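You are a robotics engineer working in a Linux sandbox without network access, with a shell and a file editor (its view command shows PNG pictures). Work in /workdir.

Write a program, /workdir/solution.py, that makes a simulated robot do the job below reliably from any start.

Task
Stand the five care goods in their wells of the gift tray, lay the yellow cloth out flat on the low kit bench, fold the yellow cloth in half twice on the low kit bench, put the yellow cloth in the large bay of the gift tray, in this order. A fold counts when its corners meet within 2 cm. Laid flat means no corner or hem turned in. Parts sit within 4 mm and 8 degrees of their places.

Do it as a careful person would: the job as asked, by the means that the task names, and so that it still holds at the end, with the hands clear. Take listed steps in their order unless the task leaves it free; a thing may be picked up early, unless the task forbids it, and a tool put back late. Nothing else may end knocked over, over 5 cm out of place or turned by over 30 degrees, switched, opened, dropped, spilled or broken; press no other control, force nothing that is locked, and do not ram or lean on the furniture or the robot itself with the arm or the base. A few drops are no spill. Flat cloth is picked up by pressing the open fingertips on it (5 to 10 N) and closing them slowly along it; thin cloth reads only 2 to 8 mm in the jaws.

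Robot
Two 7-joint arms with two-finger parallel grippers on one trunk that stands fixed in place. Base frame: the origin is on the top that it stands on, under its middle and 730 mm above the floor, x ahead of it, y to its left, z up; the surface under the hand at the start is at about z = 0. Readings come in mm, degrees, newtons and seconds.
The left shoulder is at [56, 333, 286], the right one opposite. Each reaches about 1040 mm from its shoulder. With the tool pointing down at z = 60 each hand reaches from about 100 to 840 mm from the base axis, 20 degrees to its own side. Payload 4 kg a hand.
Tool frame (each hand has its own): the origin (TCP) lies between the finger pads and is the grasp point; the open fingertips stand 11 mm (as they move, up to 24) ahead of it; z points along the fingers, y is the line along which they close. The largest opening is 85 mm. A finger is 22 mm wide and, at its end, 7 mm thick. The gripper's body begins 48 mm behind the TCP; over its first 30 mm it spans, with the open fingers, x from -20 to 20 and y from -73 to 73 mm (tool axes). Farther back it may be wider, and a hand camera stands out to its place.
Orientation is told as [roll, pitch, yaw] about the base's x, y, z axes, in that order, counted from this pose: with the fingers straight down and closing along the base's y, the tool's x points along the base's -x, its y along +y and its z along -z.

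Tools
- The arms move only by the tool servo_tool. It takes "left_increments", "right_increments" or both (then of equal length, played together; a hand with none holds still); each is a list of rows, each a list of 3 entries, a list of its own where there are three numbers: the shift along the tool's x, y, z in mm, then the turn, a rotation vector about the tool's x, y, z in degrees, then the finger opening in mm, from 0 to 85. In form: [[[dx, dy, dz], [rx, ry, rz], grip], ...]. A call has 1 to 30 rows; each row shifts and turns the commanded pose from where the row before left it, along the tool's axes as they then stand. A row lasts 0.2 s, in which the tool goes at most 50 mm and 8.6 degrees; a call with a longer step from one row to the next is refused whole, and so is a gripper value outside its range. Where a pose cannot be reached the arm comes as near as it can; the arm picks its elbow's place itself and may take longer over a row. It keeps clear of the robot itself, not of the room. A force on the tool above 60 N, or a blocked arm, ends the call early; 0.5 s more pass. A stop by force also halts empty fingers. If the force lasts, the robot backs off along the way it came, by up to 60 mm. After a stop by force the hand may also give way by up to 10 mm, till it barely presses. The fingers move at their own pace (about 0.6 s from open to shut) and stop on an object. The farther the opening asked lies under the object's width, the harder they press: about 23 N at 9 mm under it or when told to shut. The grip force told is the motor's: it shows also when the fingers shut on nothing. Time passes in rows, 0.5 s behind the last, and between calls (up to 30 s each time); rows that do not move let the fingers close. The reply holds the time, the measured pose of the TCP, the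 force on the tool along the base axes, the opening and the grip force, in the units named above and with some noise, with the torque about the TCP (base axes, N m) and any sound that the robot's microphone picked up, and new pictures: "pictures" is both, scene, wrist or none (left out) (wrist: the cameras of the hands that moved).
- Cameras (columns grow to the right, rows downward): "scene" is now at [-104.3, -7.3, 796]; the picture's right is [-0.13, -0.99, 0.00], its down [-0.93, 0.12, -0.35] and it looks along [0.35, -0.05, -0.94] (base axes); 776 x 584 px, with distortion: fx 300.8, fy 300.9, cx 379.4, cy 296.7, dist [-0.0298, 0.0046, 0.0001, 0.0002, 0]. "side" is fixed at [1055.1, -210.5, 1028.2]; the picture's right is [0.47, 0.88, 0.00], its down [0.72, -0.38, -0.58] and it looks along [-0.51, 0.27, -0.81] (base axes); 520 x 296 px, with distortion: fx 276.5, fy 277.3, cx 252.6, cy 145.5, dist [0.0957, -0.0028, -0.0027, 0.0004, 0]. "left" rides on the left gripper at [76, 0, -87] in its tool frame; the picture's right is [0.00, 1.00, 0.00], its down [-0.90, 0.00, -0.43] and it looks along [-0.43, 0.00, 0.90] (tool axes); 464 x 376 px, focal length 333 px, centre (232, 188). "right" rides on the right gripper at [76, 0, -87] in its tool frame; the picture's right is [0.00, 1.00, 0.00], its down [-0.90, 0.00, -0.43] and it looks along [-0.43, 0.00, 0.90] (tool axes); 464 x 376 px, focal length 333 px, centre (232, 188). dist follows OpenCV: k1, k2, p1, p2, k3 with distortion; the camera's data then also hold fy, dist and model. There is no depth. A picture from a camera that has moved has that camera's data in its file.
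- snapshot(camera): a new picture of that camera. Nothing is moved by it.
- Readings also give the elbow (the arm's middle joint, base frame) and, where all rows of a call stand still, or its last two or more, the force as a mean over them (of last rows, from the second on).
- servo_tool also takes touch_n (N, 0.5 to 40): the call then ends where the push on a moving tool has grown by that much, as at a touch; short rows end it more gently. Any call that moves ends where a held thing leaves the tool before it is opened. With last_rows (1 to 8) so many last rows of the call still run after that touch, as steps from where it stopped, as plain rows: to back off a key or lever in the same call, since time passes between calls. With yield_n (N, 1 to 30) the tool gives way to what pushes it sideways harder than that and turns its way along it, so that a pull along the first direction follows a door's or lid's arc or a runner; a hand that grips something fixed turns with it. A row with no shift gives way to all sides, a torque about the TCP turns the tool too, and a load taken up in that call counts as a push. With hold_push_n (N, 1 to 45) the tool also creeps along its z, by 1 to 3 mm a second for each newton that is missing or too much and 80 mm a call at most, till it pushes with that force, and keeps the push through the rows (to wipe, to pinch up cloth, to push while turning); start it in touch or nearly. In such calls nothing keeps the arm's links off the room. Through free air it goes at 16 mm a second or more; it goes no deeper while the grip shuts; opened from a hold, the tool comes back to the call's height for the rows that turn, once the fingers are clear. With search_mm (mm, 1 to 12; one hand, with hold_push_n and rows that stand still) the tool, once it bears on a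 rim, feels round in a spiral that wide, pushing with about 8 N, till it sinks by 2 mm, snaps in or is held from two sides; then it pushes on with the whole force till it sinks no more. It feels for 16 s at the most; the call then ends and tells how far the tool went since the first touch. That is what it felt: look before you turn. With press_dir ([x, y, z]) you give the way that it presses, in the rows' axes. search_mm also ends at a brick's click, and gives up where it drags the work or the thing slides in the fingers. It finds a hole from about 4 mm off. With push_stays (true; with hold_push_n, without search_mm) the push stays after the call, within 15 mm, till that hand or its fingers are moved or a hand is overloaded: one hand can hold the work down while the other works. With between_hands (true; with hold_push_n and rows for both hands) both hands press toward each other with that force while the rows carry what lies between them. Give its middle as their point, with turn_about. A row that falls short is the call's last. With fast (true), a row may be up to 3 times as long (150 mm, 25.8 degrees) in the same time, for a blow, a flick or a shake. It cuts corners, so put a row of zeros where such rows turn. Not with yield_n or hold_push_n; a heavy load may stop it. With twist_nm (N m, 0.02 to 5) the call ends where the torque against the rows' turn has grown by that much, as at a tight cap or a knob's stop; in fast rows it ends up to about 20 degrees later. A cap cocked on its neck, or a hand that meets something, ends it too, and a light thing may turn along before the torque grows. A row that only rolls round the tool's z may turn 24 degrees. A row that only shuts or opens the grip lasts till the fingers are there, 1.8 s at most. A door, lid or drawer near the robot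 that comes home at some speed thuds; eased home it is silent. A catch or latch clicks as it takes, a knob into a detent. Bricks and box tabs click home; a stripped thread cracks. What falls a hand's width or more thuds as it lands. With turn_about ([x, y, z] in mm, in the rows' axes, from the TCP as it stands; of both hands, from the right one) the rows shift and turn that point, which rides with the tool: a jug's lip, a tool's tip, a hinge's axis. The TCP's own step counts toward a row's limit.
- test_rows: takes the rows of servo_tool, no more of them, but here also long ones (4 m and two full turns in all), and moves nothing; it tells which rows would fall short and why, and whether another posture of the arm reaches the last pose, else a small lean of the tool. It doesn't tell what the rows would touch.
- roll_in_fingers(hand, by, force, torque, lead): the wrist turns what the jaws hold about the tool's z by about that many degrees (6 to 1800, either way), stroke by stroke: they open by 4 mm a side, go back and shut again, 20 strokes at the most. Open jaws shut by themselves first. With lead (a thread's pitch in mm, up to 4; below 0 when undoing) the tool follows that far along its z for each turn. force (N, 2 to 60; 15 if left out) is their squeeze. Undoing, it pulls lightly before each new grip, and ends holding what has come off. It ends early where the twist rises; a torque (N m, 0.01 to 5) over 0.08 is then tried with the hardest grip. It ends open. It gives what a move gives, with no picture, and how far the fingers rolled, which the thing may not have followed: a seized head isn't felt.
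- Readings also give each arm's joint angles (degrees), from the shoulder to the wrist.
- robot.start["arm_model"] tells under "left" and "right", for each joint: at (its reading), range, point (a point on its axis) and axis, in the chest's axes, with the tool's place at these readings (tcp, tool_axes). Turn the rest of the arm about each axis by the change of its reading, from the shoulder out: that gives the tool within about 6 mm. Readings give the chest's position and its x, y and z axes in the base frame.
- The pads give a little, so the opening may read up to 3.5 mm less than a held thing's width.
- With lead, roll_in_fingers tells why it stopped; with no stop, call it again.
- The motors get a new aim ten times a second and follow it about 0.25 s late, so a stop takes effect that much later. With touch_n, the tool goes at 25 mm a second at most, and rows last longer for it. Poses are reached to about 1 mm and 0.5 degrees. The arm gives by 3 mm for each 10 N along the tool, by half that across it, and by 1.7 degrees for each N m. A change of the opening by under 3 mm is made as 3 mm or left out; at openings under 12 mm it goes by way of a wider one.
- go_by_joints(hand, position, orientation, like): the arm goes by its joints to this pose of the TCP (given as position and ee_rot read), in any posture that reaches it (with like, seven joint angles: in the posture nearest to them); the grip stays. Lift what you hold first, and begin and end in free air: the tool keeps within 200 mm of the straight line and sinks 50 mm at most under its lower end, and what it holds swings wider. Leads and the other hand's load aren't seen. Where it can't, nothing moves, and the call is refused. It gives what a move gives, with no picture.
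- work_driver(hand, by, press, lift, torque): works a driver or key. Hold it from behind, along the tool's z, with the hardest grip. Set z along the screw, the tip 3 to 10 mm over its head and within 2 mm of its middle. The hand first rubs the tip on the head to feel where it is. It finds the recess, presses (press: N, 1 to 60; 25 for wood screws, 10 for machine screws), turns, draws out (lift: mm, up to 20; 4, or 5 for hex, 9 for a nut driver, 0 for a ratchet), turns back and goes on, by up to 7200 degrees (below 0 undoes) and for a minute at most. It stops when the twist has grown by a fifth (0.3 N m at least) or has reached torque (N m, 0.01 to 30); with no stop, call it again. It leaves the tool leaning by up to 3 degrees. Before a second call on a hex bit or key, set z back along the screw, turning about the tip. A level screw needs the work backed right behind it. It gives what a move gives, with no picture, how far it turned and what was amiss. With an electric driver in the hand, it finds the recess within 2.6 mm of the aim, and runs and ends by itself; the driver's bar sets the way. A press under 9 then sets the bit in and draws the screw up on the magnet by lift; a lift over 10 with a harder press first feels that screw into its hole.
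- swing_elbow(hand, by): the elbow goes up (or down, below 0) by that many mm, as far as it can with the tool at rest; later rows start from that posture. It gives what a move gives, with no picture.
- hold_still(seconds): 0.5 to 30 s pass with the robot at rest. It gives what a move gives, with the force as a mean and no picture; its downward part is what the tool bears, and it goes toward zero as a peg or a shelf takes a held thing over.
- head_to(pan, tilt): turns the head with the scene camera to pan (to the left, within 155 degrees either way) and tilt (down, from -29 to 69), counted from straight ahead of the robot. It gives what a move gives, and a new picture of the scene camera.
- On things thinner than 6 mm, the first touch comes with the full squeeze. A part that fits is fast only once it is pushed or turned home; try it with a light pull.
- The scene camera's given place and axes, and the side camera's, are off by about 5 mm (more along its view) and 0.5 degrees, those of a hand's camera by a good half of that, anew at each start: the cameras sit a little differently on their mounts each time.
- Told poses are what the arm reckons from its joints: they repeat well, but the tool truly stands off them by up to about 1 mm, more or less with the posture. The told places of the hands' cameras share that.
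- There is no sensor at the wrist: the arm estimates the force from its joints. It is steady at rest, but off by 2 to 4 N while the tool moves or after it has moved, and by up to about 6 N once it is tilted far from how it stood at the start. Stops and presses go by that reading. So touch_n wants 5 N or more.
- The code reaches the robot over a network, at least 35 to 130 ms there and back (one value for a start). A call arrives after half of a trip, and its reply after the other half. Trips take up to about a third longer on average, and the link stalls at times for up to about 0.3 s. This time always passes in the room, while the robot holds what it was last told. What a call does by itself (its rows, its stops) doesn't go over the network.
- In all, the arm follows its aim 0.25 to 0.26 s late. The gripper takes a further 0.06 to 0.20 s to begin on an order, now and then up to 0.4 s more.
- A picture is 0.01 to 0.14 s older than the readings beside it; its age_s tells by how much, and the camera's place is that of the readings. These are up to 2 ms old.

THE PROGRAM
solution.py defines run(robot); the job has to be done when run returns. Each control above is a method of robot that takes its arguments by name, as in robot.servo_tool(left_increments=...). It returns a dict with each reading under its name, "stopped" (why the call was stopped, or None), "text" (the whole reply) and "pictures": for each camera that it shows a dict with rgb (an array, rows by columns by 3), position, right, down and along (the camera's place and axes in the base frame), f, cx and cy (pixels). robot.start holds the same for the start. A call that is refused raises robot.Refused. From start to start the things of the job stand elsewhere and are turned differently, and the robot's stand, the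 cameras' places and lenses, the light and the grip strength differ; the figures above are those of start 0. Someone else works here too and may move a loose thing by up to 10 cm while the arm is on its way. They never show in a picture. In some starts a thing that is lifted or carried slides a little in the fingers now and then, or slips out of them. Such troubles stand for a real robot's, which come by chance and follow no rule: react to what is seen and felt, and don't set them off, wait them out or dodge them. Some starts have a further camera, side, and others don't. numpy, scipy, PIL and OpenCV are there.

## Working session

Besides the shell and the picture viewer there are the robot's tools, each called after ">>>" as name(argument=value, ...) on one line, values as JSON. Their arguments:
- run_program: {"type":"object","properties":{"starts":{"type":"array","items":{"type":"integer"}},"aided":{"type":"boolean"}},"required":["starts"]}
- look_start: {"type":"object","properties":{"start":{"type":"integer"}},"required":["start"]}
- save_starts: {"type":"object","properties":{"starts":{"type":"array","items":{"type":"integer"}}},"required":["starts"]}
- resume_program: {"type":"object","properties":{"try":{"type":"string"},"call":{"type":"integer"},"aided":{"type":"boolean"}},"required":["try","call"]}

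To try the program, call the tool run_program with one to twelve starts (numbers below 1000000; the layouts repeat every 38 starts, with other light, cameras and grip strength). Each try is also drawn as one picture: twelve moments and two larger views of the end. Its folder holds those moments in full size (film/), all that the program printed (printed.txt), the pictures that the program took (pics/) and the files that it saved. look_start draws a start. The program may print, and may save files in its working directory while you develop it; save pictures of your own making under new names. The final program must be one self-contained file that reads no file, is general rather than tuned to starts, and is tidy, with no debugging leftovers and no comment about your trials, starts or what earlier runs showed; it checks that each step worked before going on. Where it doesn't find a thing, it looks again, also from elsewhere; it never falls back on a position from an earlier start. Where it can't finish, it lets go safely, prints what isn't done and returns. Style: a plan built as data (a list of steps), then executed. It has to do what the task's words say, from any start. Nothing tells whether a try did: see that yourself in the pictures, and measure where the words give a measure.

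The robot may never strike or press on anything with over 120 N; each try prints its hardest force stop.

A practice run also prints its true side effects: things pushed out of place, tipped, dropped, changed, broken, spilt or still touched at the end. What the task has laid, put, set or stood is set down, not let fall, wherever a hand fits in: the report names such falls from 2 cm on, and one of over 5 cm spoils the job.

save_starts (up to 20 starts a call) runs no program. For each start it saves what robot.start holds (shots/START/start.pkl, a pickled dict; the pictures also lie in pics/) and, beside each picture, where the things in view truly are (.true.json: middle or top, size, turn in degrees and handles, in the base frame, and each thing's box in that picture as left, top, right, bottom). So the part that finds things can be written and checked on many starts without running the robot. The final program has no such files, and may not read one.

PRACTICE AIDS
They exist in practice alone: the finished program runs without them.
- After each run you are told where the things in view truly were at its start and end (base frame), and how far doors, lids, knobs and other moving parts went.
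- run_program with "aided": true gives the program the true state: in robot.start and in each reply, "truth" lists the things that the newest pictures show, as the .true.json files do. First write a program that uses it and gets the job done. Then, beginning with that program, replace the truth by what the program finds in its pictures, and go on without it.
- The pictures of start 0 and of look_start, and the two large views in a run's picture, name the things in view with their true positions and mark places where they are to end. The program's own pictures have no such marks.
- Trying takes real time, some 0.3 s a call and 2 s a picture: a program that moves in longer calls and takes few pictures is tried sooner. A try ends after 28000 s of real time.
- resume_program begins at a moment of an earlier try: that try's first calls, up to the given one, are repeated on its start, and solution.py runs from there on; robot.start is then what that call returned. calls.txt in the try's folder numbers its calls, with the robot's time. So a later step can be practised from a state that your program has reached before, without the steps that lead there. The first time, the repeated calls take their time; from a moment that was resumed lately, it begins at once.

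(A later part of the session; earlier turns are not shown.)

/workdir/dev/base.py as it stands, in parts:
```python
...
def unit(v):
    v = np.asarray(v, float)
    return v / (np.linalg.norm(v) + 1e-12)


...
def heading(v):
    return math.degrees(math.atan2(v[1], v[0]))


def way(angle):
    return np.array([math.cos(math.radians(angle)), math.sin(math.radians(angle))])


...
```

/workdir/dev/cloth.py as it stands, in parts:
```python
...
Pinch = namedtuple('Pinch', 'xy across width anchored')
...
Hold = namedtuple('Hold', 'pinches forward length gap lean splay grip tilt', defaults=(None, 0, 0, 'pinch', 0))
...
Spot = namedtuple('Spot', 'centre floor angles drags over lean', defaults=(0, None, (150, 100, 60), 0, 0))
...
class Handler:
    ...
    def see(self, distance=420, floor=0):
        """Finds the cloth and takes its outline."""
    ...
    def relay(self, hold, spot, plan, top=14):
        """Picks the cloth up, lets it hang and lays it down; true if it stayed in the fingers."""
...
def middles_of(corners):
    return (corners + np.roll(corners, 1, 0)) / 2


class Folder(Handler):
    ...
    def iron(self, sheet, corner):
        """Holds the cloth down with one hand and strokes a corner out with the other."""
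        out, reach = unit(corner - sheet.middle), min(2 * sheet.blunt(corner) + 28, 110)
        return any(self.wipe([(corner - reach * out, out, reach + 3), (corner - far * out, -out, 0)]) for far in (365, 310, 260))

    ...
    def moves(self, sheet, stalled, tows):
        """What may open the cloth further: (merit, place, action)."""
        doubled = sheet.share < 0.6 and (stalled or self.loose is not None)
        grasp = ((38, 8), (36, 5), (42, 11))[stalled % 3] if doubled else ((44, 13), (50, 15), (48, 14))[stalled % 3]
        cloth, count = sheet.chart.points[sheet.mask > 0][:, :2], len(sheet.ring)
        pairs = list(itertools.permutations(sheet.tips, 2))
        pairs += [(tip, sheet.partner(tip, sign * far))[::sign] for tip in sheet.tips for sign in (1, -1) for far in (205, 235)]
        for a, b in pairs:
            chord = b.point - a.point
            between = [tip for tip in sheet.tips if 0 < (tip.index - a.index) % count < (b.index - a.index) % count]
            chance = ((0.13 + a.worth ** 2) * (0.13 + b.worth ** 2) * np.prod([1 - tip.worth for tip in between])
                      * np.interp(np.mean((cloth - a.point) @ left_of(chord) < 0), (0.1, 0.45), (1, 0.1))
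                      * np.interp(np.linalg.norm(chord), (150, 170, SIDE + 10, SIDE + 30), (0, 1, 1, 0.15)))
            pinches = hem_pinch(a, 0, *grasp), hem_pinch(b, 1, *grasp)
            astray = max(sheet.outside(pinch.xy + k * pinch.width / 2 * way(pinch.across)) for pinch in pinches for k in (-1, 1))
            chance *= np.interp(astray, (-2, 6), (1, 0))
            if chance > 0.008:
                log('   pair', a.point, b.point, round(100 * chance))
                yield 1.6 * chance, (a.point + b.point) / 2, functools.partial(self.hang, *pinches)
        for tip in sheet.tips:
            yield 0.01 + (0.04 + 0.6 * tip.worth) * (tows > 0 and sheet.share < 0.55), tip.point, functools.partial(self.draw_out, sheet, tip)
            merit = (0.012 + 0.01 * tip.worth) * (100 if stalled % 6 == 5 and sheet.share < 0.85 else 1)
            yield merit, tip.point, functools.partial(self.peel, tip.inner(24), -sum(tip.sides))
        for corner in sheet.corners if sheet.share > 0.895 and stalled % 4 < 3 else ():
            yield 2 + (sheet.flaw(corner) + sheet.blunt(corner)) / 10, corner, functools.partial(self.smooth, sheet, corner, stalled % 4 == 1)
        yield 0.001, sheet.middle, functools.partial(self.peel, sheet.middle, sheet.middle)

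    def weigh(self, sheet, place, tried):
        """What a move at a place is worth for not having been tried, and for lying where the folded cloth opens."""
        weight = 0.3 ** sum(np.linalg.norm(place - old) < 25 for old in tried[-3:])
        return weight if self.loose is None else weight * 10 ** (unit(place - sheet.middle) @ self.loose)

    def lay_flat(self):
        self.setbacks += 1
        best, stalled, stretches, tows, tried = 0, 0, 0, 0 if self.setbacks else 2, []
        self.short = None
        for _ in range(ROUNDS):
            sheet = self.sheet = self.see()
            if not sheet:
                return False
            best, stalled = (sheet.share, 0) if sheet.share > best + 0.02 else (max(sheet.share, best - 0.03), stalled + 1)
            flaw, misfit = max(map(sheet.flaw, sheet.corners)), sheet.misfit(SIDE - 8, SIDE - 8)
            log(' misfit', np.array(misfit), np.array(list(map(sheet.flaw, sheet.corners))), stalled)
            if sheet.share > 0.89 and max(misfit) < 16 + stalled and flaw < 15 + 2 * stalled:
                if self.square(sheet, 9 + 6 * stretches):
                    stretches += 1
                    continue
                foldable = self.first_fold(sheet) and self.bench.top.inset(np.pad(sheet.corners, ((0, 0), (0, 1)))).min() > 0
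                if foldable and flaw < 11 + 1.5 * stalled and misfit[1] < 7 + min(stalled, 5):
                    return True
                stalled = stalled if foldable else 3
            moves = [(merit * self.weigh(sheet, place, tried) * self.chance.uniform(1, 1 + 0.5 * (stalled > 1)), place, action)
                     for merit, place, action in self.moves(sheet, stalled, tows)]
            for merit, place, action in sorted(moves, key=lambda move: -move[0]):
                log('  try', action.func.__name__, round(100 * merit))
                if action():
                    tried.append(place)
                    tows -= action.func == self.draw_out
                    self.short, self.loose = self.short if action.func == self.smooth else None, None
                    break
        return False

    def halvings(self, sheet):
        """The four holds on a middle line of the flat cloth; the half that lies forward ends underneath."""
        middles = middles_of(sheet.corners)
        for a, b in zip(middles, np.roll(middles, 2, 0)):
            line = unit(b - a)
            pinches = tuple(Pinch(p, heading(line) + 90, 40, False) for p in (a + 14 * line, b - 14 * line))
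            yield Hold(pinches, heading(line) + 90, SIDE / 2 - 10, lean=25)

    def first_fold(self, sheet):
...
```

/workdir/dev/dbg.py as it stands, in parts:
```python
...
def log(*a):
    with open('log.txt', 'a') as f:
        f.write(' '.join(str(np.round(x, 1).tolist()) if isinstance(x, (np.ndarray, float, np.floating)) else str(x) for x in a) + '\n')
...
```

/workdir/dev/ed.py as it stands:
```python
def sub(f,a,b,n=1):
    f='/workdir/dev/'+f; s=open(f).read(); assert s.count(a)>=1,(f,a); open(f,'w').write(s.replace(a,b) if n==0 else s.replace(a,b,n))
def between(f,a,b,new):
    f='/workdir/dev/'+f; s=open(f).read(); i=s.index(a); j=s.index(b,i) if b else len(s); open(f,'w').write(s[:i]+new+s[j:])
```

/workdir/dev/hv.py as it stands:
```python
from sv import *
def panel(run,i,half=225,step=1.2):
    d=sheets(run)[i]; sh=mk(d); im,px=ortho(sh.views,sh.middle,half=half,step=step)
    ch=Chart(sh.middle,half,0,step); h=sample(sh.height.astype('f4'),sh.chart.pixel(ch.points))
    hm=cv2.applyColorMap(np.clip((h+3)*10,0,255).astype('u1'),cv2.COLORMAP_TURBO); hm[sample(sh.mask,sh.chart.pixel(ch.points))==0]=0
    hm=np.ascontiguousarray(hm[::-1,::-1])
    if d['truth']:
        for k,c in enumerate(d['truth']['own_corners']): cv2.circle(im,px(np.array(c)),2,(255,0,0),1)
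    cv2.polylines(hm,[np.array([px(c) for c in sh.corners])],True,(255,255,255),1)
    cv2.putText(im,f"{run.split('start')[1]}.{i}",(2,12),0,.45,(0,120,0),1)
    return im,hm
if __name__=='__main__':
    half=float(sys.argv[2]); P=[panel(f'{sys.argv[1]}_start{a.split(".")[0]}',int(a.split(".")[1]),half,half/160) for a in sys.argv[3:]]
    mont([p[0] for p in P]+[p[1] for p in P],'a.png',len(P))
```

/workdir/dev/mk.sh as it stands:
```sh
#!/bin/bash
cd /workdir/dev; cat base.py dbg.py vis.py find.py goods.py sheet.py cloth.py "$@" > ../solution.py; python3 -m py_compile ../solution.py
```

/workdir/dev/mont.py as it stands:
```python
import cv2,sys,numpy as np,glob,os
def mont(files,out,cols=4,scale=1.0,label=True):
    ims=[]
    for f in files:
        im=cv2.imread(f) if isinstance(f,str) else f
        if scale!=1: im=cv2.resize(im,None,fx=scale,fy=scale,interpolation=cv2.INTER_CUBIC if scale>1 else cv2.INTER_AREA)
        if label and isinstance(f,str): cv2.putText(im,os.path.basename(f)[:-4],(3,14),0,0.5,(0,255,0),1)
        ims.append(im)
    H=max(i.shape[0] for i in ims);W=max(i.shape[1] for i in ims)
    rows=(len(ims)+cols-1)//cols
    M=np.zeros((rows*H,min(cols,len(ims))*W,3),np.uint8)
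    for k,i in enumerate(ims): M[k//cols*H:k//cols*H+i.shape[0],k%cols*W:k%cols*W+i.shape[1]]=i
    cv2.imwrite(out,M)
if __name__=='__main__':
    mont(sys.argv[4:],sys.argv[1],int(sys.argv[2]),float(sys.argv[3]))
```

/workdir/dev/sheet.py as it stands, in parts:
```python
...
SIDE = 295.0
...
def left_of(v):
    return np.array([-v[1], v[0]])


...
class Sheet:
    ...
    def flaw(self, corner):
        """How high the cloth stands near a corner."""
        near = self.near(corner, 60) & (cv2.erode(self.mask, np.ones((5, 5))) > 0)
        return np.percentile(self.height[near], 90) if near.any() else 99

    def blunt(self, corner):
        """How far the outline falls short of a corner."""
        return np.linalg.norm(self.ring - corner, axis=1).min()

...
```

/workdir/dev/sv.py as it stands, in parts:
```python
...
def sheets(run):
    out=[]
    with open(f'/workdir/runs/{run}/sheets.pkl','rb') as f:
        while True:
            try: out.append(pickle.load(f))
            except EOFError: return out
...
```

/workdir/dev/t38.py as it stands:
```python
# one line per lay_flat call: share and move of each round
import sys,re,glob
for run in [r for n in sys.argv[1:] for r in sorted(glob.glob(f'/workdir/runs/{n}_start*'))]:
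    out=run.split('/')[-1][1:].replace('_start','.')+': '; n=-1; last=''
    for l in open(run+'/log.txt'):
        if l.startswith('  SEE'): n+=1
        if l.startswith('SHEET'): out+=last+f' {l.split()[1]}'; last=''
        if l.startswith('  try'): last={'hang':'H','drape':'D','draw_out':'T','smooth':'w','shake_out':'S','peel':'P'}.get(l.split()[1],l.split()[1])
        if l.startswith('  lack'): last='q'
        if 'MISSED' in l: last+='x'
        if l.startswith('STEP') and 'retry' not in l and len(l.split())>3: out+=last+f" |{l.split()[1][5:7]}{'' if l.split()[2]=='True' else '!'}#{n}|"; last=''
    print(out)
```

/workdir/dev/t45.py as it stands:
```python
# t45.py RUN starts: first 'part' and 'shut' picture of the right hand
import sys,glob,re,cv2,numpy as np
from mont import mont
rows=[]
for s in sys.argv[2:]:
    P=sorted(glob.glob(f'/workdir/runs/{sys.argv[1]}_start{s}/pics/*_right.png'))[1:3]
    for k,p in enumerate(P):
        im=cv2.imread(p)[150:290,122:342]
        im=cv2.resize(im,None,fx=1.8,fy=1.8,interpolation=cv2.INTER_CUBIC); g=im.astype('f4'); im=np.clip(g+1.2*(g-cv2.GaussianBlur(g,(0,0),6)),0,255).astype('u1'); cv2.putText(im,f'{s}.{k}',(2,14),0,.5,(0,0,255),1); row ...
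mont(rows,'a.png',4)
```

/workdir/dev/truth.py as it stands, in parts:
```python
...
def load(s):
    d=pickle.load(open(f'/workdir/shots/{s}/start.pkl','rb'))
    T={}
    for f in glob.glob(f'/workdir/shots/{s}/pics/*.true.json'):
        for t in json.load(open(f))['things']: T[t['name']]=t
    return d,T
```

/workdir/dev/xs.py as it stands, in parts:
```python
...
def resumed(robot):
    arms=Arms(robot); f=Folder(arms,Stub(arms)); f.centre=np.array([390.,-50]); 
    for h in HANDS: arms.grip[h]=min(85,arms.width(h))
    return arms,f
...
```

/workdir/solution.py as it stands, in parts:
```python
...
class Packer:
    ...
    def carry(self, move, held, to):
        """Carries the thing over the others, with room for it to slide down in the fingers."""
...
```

```bash
cd /workdir/dev; grep -vE "  plan|SEE|tip" ../runs/033_start1/log.txt | cut -c1-190; python hv.py 033 225 1.0 1.1 1.2 1.3 1.4 1.5
```

```text
SHEET 90 [385.6, -38.1] ([[588, 17, 1], [339, 124, 1], [188, -94, 3], [440, -233, 3]], 0.98)
blunt [2, 2, 2, 19]
 HOLD 1 [[273.0, 24.0], [497.0, -98.0]]
  up t263/48 |l [278, 15, 196] [0, 0, 151] F[1, 0, -1] w2.1 g33 |r [502, -114, 196] [0, 0, 150] F[-1, 1, 0] w2.1 g31 
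  laid t269/70 |l [318, 83, 34] [25, 0, 149] F[2, 0, 0] w2.1 g33 |r [541, -46, 34] [25, 0, 150] F[0, 0, 1] w2.1 g31 
SHEET 46 [395.2, -42.3] ([[492, -176, 1], [271, -19, 4], [231, -29, 3], [483, -177, 7]], 0.51)
 HOLD 1 [[287.0, -46.0], [447.0, -138.0]]
  up t310/144 |l [364, 46, 329] [0, 0, 15] F[2, -3, -1] w3.7 g33 |r [416, -145, 329] [0, 0, -165] F[1, 4, -1] w2.1 g33 
  laid t316/170 |l [235, 10, 31] [0, 0, 15] F[3, -3, 2] w3.7 g33 |r [285, -182, 30] [0, 0, -165] F[0, 3, 0] w2.1 g33 
SHEET 40 [312.7, -59.4] ([[315, -92, 1], [248, 35, 14], [207, 51, 1], [284, -220, 4]], 0.47)
blunt [1, 11, 2, 2] [43, 48, 45, 42]
 HOLD 1 [[293.0, -176.0], [346.0, 135.0]]
 HOLD 1 [[293.0, -176.0], [336.0, 81.0]]
 HOLD 1 [[293.0, -176.0], [328.0, 31.0]]
SHEET 41 [312.5, -59.4] ([[315, -92, 1], [248, 35, 14], [207, 51, 1], [284, -220, 4]], 0.47)
blunt [1, 8, 5, 2] [41, 48, 48, 47]
 HOLD 1 [[290.0, -178.0], [349.0, 137.0]]
 HOLD 1 [[290.0, -178.0], [339.0, 83.0]]
 HOLD 1 [[290.0, -178.0], [330.0, 34.0]]
SHEET 41 [312.1, -59.1] ([[315, -92, 1], [248, 35, 14], [207, 51, 1], [284, -220, 4]], 0.47)
blunt [1, 11, 2, 2] [41, 47, 46, 44]
 HOLD 1 [[292.0, -176.0], [346.0, 134.0]]
 HOLD 1 [[292.0, -176.0], [336.0, 80.0]]
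 HOLD 1 [[292.0, -176.0], [328.0, 31.0]]
SHEET 40 [312.0, -59.3] ([[315, -92, 1], [248, 35, 14], [207, 51, 1], [284, -220, 4]], 0.47)
blunt [1, 12, 2, 2] [41, 47, 47, 43]
```

View /workdir/dev/a.png

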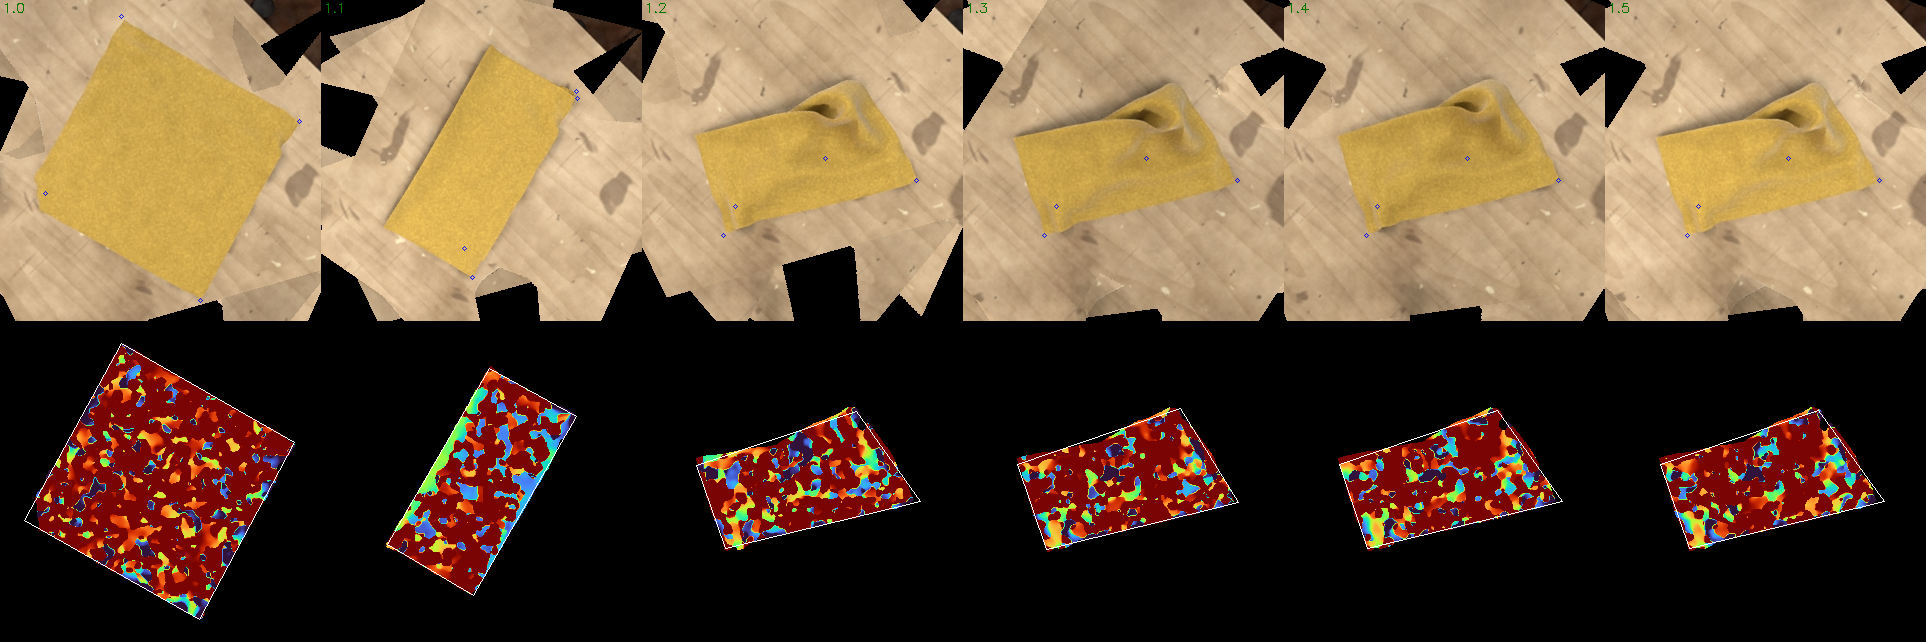

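```bash
cd /workdir/dev; python - <<'E'
from ed import *
sub('cloth.py','''    def halvings(self, sheet):
        """The four holds on a middle line of the flat cloth; the half that lies forward ends underneath."""
        middles = middles_of(sheet.corners)
        for a, b in zip(middles, np.roll(middles, 2, 0)):
            line = unit(b - a)
            pinches = tuple(Pinch(p, heading(line) + 90, 40, False) for p in (a + 14 * line, b - 14 * line))
            yield Hold(pinches, heading(line) + 90, SIDE / 2 - 10, lean=25)
''','''    def halvings(self, sheet, offset=0):
        """The four holds on or ahead of a middle line of the flat cloth; the part that lies forward ends underneath."""
        middles = middles_of(sheet.corners)
        for a, b in zip(middles, np.roll(middles, 2, 0)):
            line = unit(b - a)
            pinches = tuple(Pinch(p + offset * left_of(line), heading(line) + 90, 40, False) for p in (a + 14 * line, b - 14 * line))
            yield Hold(pinches, heading(line) + 90, SIDE / 2 - 10 + offset, lean=25)

    def turn_over(self, sheet, corner):
        """Lays the cloth down doubled, with most of it upside down, so that the next hang brings a corner's underside up."""
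        spot = Spot(self.centre)
        options = [(*self.plan(hold, spot), hold) for hold in self.halvings(sheet, SIDE / 4) if (corner - sheet.middle) @ way(hold.forward) > 0]
        _, plan, hold = max(options, key=lambda option: option[0])
        if plan:
            self.relay(hold, spot, plan)
            self.loose = -way(plan.lay[0].angle + plan.carry.forward)
        return bool(plan)
''')
E
grep "^tray" ../runs/031_start1/log.txt; python - <<'E'
import pickle
print(pickle.load(open('/workdir/runs/031_start1/sheets.pkl','rb'))['mount'].round(4).tolist())
E
M=$(python -c "import pickle;print(pickle.load(open('/workdir/runs/031_start1/sheets.pkl','rb'))['mount'].round(4).tolist())")
cat > x9.py <<E
FORCE=6; WATCH=False
def run(robot):
    arms,f=resumed(robot); f.where=np.array([386,-38.]); f.bench.mount[:]=$M
    def look():
        sh=f.see(); log('blunt',[round(sh.blunt(c)) for c in sh.corners],[round(sh.flaw(c)) for c in sh.corners]); return sh
    sh=look(); f.turn_over(sh,max(sh.corners,key=sh.blunt))
    sh=look()
    for m,p,a in sorted([(m*f.weigh(sh,p,[]),p,a) for m,p,a in f.moves(sh,0,0)],key=lambda m:-m[0]):
        log('try',a.func.__name__,m)
        if a(): break
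    for _ in range(2):
        sh=look(); f.iron(sh,max(sh.corners,key=lambda c:sh.blunt(c)+sh.flaw(c)))
    look()
E
sed -i 's/functools.partial(self.smooth, sheet, corner, stalled % 4 == 1)/functools.partial(self.iron, sheet, corner)/; s/action.func == self.smooth/action.func == self.iron/' cloth.py
./mk.sh xs.py x9.py
```

```text
tray [322.5, 371.0, -0.4] 44.8 0.9 [-0.3, -2.8, -5.9, -0.4, 0.3, 0.2]
[-0.3064, -2.822, -5.9116, -0.3995, 0.3254, 0.1548]
```

>>> resume_program(try="031_start1", call=77, aided=true)

```text
start 1: the program ran to its end; ended at 422 s after 65 calls; force stops 0; side effects: none; picture: runs/034_start1/film.png
truly, at the start (base frame, mm): tin of table wax middle [405.0, 518.0, 22.0], turned 150.0 degrees; small oil bottle middle [474.0, 485.0, 51.0], turned -55.0 degrees; turned wax dauber middle [431.0, 633.0, 36.0], turned 42.0 degrees; blue filler stick middle [470.0, 543.0, 33.0], turned -91.0 degrees; red rubbing block middle [508.0, 645.0, 24.0], turned 53.0 degrees; yellow cloth middle [692.0, 358.0, 19.0], its own corners [[736.0, 421.0, 1.0], [627.0, 388.0, 1.0], [632.0, 293.0, 18.0], [782.0, 366.0, 2.0]], 26% lying open; low kit bench top [304.0, 92.0, 0.0], turned -135.0 degrees; large bay of the gift tray top [297.0, 396.0, 6.0], turned -135.0 degrees; care goods board middle [449.0, 588.0, 10.0], turned -139.0 degrees; gift tray middle [322.0, 371.0, 13.0], turned -135.0 degrees
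truly, at the end (base frame, mm): tin of table wax middle [405.0, 518.0, 22.0], turned 150.0 degrees; small oil bottle middle [474.0, 485.0, 51.0], turned -55.0 degrees; turned wax dauber middle [431.0, 633.0, 36.0], turned 42.0 degrees; blue filler stick middle [470.0, 543.0, 33.0], turned -91.0 degrees; red rubbing block middle [508.0, 645.0, 24.0], turned 53.0 degrees; yellow cloth middle [440.0, -39.0, 1.0], its own corners [[609.0, -152.0, 1.0], [521.0, 99.0, 1.0], [258.0, 69.0, 1.0], [344.0, -204.0, 1.0]], 94% lying open; low kit bench top [304.0, 92.0, 0.0], turned -135.0 degrees; large bay of the gift tray top [297.0, 396.0, 6.0], turned -135.0 degrees; rough oak board middle [42.0, -651.0, 61.0], turned 45.0 degrees
```

```bash
cd /workdir/dev; grep -vE "  plan [0-9]|SEE|tip|pair" ../runs/034_start1/log.txt | cut -c1-190; python hv.py 034 225 1.0 1.1 1.2 1.3 1.4
```

```text
SHEET 95 [386.0, -38.1] ([[588, 17, 1], [339, 124, 1], [188, -94, 3], [440, -233, 3]], 0.98)
blunt [4, 2, 3, 19] [1, 6, 6, 4]
 HOLD 1 [[306.0, 90.0], [536.0, -35.0]]
  plan ['left', 'right'] 151 135 -90.0
  up t265/59 |l [296, 44, 270] [0, 0, 135] F[2, 1, 0] w2.1 g30 |r [484, -144, 270] [0, 0, 135] F[-1, 1, 1] w2.1 g32 
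  laid t274/109 |l [377, 126, 34] [25, 0, 135] F[1, 0, 0] w2.1 g30 |r [566, -63, 34] [25, 0, 135] F[-2, 1, 0] w2.1 g32 
SHEET 73 [399.4, -43.2] ([[539, -119, 1], [364, 89, 2], [218, -18, 4], [420, -223, 4]], 0.77)
blunt [3, 1, 2, 1] [1, 6, 9, 7]
try hang 17.4
 HOLD 1 [[265.0, -47.0], [401.0, -172.0]]
  plan ['left', 'right'] 137 105 90.0
  up t317/215 |l [365, 46, 329] [0, 0, 15] F[1, -1, 0] w2.1 g30 |r [417, -146, 329] [0, 0, -165] F[1, 1, 0] w2.1 g33 
  laid t324/251 |l [233, 12, 30] [0, 0, 15] F[1, 1, 1] w2.1 g29 |r [286, -182, 30] [0, 0, -164] F[0, 1, 3] w2.1 g33 
SHEET 92 [384.1, -57.0] ([[522, -171, 1], [471, 80, 1], [210, 49, 1], [291, -224, 1]], 0.95)
blunt [6, 9, 17, 25] [7, 11, 14, 6]
 HOLD 1 [[500.0, -140.0], [254.0, 36.0]]
  plan wipe 10.3
  wiped t356/342 |r [553, -177, 25] [0, 0, -126] F[-4, 2, 6] w0.0 g26 |l [255, 35, 25] [0, 0, -126] F[2, 0, 6] w0.0 g23 
SHEET 82 [416.6, -82.4] ([[573, -199, 1], [487, 44, 2], [237, 30, 1], [319, -227, 1]], 0.85)
blunt [5, 0, 10, 18] [4, 8, 10, 7]
 HOLD 1 [[476.0, 15.0], [320.0, -242.0]]
  plan wipe 8.5
  wiped t397/432 |l [512, 70, 25] [0, 0, 149] F[0, -3, 8] w0.0 g25 |r [320, -242, 24] [0, -2, -160] F[1, 1, 5] w0.0 g26 
SHEET 91 [440.6, -39.8] ([[609, -152, 1], [521, 99, 1], [258, 69, 1], [344, -204, 1]], 0.94)
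blunt [1, 4, 11, 20] [4, 7, 8, 5]
```

View /workdir/dev/a.png

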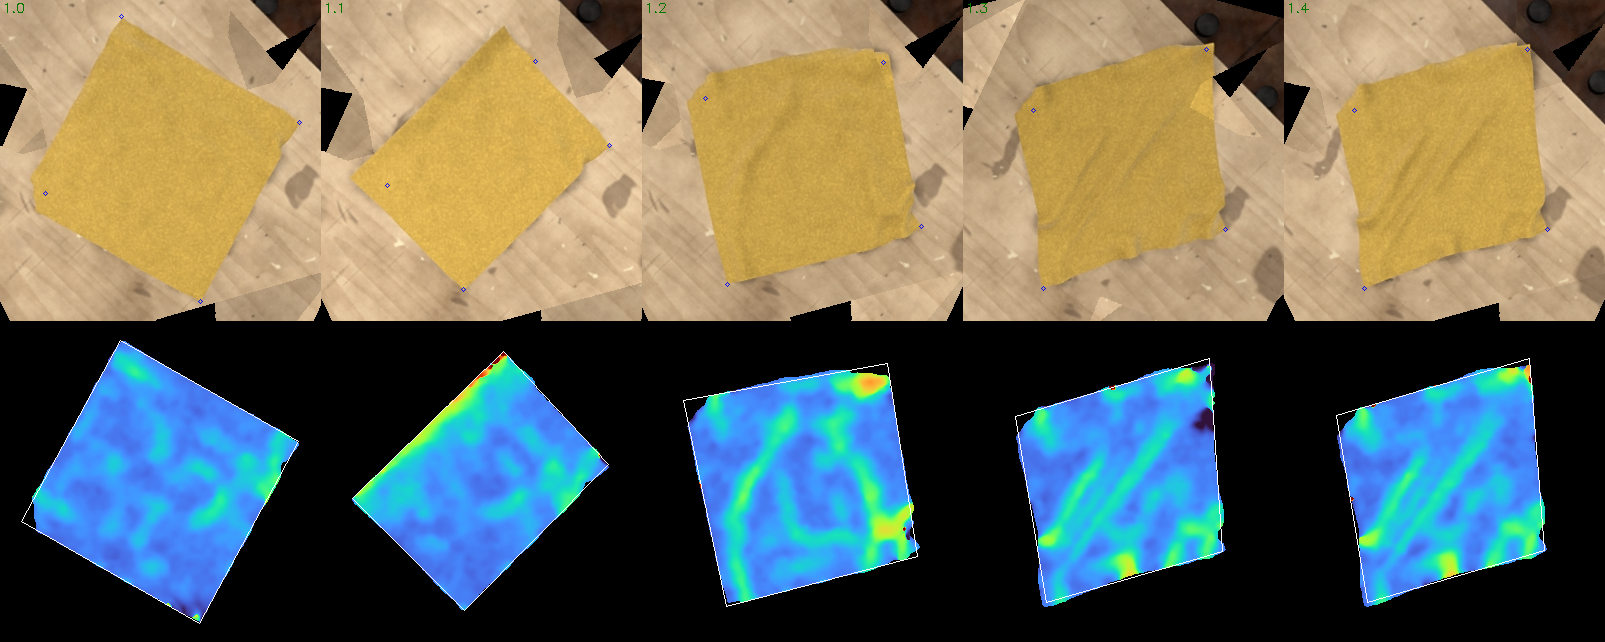

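```bash
cd /workdir/dev
python t28.py 2 028 029 030 | cut -c1-170; python t38.py 029 030 | cut -c1-110; python t45.py 030 $(ls -d ../runs/030_start* | sed 's/.*start//')
```

```text
28.0 14,46,22,9,4.5,15 f1 len 3/-3/-1/-2 lat 0/-6/0/-1 w [3.2,2.4] hang -4/-6/0/-6 end len -9/-8/0/-3 lat -2/-8/0/-3 = 11
28.14 14,46,22,9,4.5,35 f1 len 2/-4/-1/0 lat 0/-4/-2/0 w [3.2,2.1] hang -2/-5/0/-4 end len -7/-5/0/-3 lat 0/-8/-3/-4 = 8
28.17 14,50,22,9,4.5,30 f1 len 4/3/1/-4 lat 0/-2/-1/-1 w [3.1,2.4] hang -5/0/-3/-9 end len -7/0/-1/-6 lat 0/-6/0/-3 = 9
28.22 14,46,22,9,4.5,15 f1 len 1/0/2/-2 lat 0/-3/-6/-6 w [2.7,2.3] hang -5/-1/0/-12 end len -11/-2/0/-7 lat 0/-6/0/-2 = 11
28.25 14,50,22,9,4.5,30 f1 len 1/2/1/1 lat 0/0/0/-3 w [10.4,2.2] hang -44/0/0/-38 end len -60/0/0/-57 lat 0/-106/-99/-12 = 122
28.27 14,46,22,9,4.5,35 f1 len -1/2/0/-2 lat -2/0/-2/-4 w [3.6,2.4] hang -4/0/-1/-6 end len -10/0/0/-3 lat -2/-5/0/-6 = 10
28.30 14,46,22,9,4.5,35 f1 len 0/2/-1/-1 lat -2/0/-2/-4 w [4.4,2.2] hang -6/-1/0/-11 end len -12/-4/0/-7 lat 0/-3/0/-3 = 12
28.36 14,46,22,9,4.5,15 f1 len -3/-3/1/0 lat 0/-4/-4/-2 w [3.5,1.9] hang -7/-3/0/-7 end len -12/-7/0/-3 lat -1/-7/-2/0 = 12
28.37 14,46,22,9,4.5,15 f1 len 1/-3/0/1 lat -3/-8/-3/0 w [2.7,2.1] hang -5/-5/0/-5 end len -11/-8/0/-2 lat -1/-8/-2/0 = 11
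28.4 14,50,22,9,4.5,30 f1 len -1/4/-6/-1 lat -7/-7/0/-2 w [12.5,2.4] hang -6/0/-19/-20 end len -11/0/-16/-15 lat -16/-16/0/-10 = 23
28.5 14,50,22,9,4.5,30 f1 len 2/-1/3/-5 lat 0/-1/-2/-2 w [2.8,2.4] hang -31/-30/0/-42 end len -42/-37/0/-38 lat 0/-9/-25/-5 = 49
28.7 14,46,22,9,4.5,35 f1 len -2/4/-2/-1 lat 0/-4/0/-1 w [2.8,2.4] hang -22/-1/0/-25 end len -26/-5/0/-20 lat 0/-11/-9/-6 = 28
29.13 46,15,18 f1 len -138/-138/-138/-134 lat -9/0/-298/-297 w [3.2,2.4] hang -2/-9/0/-11 end len 0/-6/-3/-10 lat -3/-11/0/-6 = 12
29.13 46,15,18 f1 len 0/-2/4/-1 lat -2/-2/-2/0 w [3.2,2.4] hang -9/-2/0/-11 end len -11/-1/0/-9 lat -6/-7/-3/0 = 12
29.15 46,15,26 f1 len -3/-3/4/1 lat 0/-1/-5/-2 w  hang  end len -245/-242/0/0 lat -1/0/-74/-68 = 256
29.15 46,15,26 f1 len -1/2/-1/1 lat -2/-8/-5/0 w  hang  end len -244/-252/-2/0 lat 0/-3/-62/-57 = 258
29.16 44,15,18 f1 len 1/-1/5/1 lat 0/-2/-10/-4 w  hang  end len -250/-255/0/-11 lat 0/-6/-67/-59 = 262
29.18 44,15,26 f1 len 2/1/-1/0 lat 0/0/-3/-3 w [3.6,2.4] hang -4/-1/0/-6 end len -10/-3/0/-2 lat 0/-4/-2/-3 = 11
29.19 46,15,18 f1 len -15/-12/-15/-15 lat -299/0/-2/-293 w  hang  end len 0/-362/-217/-156 lat -125/-182/0/-76 = 367
29.21 46,15,26 f1 len 1/-1/0/1 lat 0/0/-3/-1 w [4.0,2.0] hang -4/0/0/-7 end len -10/-4/0/-2 lat 0/-5/-3/-2 = 15
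29.23 44,15,18 f1 len 1/2/2/0 lat 0/-6/-6/-1 w [2.8,2.0] hang -4/-2/0/-7 end len -11/-5/0/-3 lat 0/-4/-1/-3 = 11
29.26 46,15,18 f1 len -134/-134/-137/-145 lat -3/-299/-291/0 w  hang  end len 0/-1/-63/-76 lat -285/-287/0/-19 = 294
29.26 46,15,18 f1 len 1/-1/-1/0 lat -11/-4/-2/0 w  hang  end len -280/-270/0/-2 lat -90/-69/0/-2 = 294
29.28 46,15,26 f1 len 0/-1/3/0 lat -3/0/-10/-9 w  hang  end len -259/-261/0/-10 lat -86/-83/0/-5 = 274
29.29 44,15,18 f1 len 1/-3/-1/0 lat -2/-5/-3/0 w [3.0,1.9] hang -5/-5/0/-4 end len -10/-8/0/-2 lat 0/-6/-3/-1 = 11
29.31 44,15,26 f1 len 1/-2/5/-3 lat -2/0/-5/-3 w [3.6,2.4] hang -9/-3/0/-21 end len -13/-5/0/-17 lat 0/-7/-6/-2 = 18
30.10 15,19,22 f1 len 2/0/2/0 lat 0/-3/-5/-3 w [4.3,2.2] hang -4/-1/0/-8 end len -8/-2/0/-5 lat 0/-6/-1/-2 = 9
30.11 19,22,24 f1 len 1/0/2/-3 lat 0/-2/-4/-5 w [3.6,2.0] hang -3/0/0/-8 end len -9/-2/0/-6 lat -4/-7/0/-4 = 10
30.2 15,19,22 f1 len 2/-4/4/-2 lat 0/-2/-7/0 w [3.0,1.5] hang -6/-3/0/-19 end len -9/-4/0/-17 lat -12/-19/-9/0 = 23
30.20 15,19,22 f1 len -1/1/4/0 lat 0/0/-4/-8 w [4.8,2.5] hang -7/0/-3/-1 end len -10/-1/0/0 lat 0/-3/-2/-9 = 13
30.24 19,22,24 f1 len 4/-2/4/-1 lat -3/-4/-8/0 w [4.0,2.5] hang -8/-1/0/-7 end len -11/-3/0/-5 lat 0/-4/-8/-2 = 14
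30.3 19,22,24 f1 len 0/0/-2/1 lat 0/-6/-2/-1 w [2.9,1.9] hang -6/-4/0/-5 end len -11/-6/0/-2 lat -2/-9/-1/0 = 11
30.32 15,19,22 f1 len 2/-2/2/0 lat -4/-8/-2/0 w [3.7,2.4] hang -5/-4/0/-11 end len -10/-5/0/-7 lat -3/-11/-2/0 = 12
30.33 19,22,24 f1 len 4/0/3/-4 lat 0/-2/-3/-2 w  hang  end len -289/-286/0/-10 lat 0/0/-84/-79 = 301
30.33 19,22,24 f1 len 4/1/3/-8 lat -1/0/-2/0 w  hang  end len -290/-287/0/-9 lat 0/-1/-85/-80 = 302
30.33 19,22,24 f1 len 5/1/4/-6 lat -1/-1/-2/0 w [9.7,2.3] hang -37/0/0/-56 end len -30/-9/0/-47 lat -1/-90/-69/0 = 98
30.34 4,19,22 f1 len 6/1/4/-6 lat -3/-3/0/-3 w  hang  end len -289/-288/0/-8 lat 0/-2/-71/-74 = 298
30.34 4,19,22 f1 len 2/1/1/-6 lat -1/-3/0/-5 w  hang  end len -292/-291/0/-13 lat 0/-2/-63/-62 = 299
30.34 4,19,22 f1 len 4/2/1/-12 lat -4/-6/0/-2 w [10.5,2.4] hang -36/0/0/-52 end len -48/-20/0/-58 lat 0/-102/-88/-4 = 106
30.6 4,19,22 f1 len -3/-2/0/-1 lat -5/-6/0/-1 w [3.2,2.2] hang -8/-4/0/-7 end len -15/-8/0/-4 lat 0/-4/-1/-3 = 17
30.9 4,19,22 f1 len 2/-3/4/0 lat 0/-4/-1/0 w [3.2,1.6] hang -5/-3/0/-8 end len -7/-2/0/-5 lat -9/-14/0/0 = 14
29.13:  28T 71H 79H 93q 97q |la#4| 49 |on#5| 48H 96q 98q |la#8| 49 |on#9| 25 |ag!#10| 25D 24D 28T 29Dx 29D 67H
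29.15:  28T 60H 93q 95q 97q |la#4| 49 |on#5|x 43 |ag!#6| 43H 96q |la#8| 49 |on#9|x 42 |ag!#10| 42H 45H 45H 45D
29.16:  25T 41H 93q 95q 96q |la#4| 49 |on#5|x 41 |ag!#6| 41H 41H 74H 93q 91q 95w 95w 96w 96H 92w 97w 97q |la#2
29.18:  28T 78H 96q 98q |la#3| 49 |on#4| 25 |ag#5| 25 24 |#7| 25D 33T 33D 28D 22S 29D 30D 29D 26S 20Dx 21D 13D
29.19:  29T 76H 95q 97q |la#3| 49 |on#4| 49H 47H 46S 17T 19T 20T 21S 35D 43T 43Dx 44D 42S 31D 45H |la!#22|
29.21:  29T 75H 96q 98q |la#3| 49 |on#4| 25 |ag#5| 25D 25D 19S 21D 25T 27T 26D 21D 28T 28D 69H 94q 97q |la#22|
29.23:  27T 41H 92q 95q 96q |la#4| 49 |on#5| 25 |ag#6| 24D 31T 33T 30D 35T 30Dx 31Dx 31S 20D 17D 20D 33T 29H 6
29.24:  28T 37H 37D 36D 47T 37D 39D 49H 49D 38D 38S 20D 31D 45T |la!#15|
29.26:  27T 40H 94q 98q |la#3| 49 |on#4| 49H 97w 97q |la#7| 49 |on#8|x 48 |ag!#9| 48H 49H 47Sx 47D 46D 28D 33S
29.28:  28T 82H 92w 95q 97q |la#5| 49 |on#6|x 42 |ag!#7| 42H 47H 44D 32D 63H 91w 92w 91w 91H 93q 90q 93w 93w 9
29.29:  28T 83H 96q 97q |la#3| 49 |on#4| 24 |ag#5| 24D 66H 88H 96w 96w 96w 96H 93w 96w 96w 96w 96H 94w 95w |la
29.31:  29T 37T 57H 87H 87H 88H 93q 93q 95q |la#8| 48 |on!#9| 48H 93q 92q 96q |la#13| 48 |on#14| 25 |ag!#15| 2
30.10:  22T 29T 43H 88H 93w 93w 93w 93H 97q 98q |la#10| 49 |on#11| 25 |ag#12| 24 24 |#14| 25P 40T 36P 45H |la!
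30.11:  25T 31T 70H 95q 97q |la#4| 49 |on#5| 25 |ag#6| 24 24 |#8| 25P 36T 30P 43T 35P 47T 38P |la!#15|
30.2:  26T 31T 32P 27H 50H 73Hx 75H 93w 96q 97q |la#9| 49 |on#10| 25 |ag!#11| 25P 35T 32P 30P |la!#15|
30.20:  17T 36T 40H 95q 98q |la#4| 49 |on#5| 25 |ag#6| 24 24 |#8| 25P 16P 39T 29P 34P 37T 24P 37D |la!#18|
30.24:  27T 35H 43T 31P 37H 79H 92q 94q 96q |la#8| 49 |on#9| 25 |ag#10| 25 25 |#12| 25P 34T 34H 49H |la!#16|
30.3:  26T 75H 96q 98q |la#3| 49 |on#4| 24 |ag#5| 24 24 |#7| 25P 34T 33Px 33P 33P 50T 36H 80H 83H |la!#16|
30.32:  27T 64T 42H 96q 98q |la#4| 49 |on#5| 25 |ag#6| 24 25 |#8| 25P 45T 44P 26P 45T 37P 38P |la!#15|
30.33:  28T 77H 95q 98q |la#3| 49 |on#4|x 48 49x 48 49 29 |ag!#9| 28P 55T 35H 40P 49P |la!#14|
30.34:  29T 84H 96q 98q |la#3| 49 |on#4|x 48 49x 48 48 29 |ag!#9| 29P 45T 28P 46T 33H |la!#15|
30.35:  29T 64H 72T 71T 57P 37P 35P 45P 39D 55D 51Px 52P 33P |la!#12|
30.6:  18T 30H 58H 93q 97q |la#4| 48 |on#5| 25 |ag#6| 24 24 |#8| 25P 47T 29Px 30P 32Px 31P 39T |la!#15|
30.9:  28T 76H 96q 98q |la#3| 49 |on#4| 25 |ag!#5| 25P 44T 31P 49T 35Px 36P 49T 29H 39P 42P |la!#15|
```

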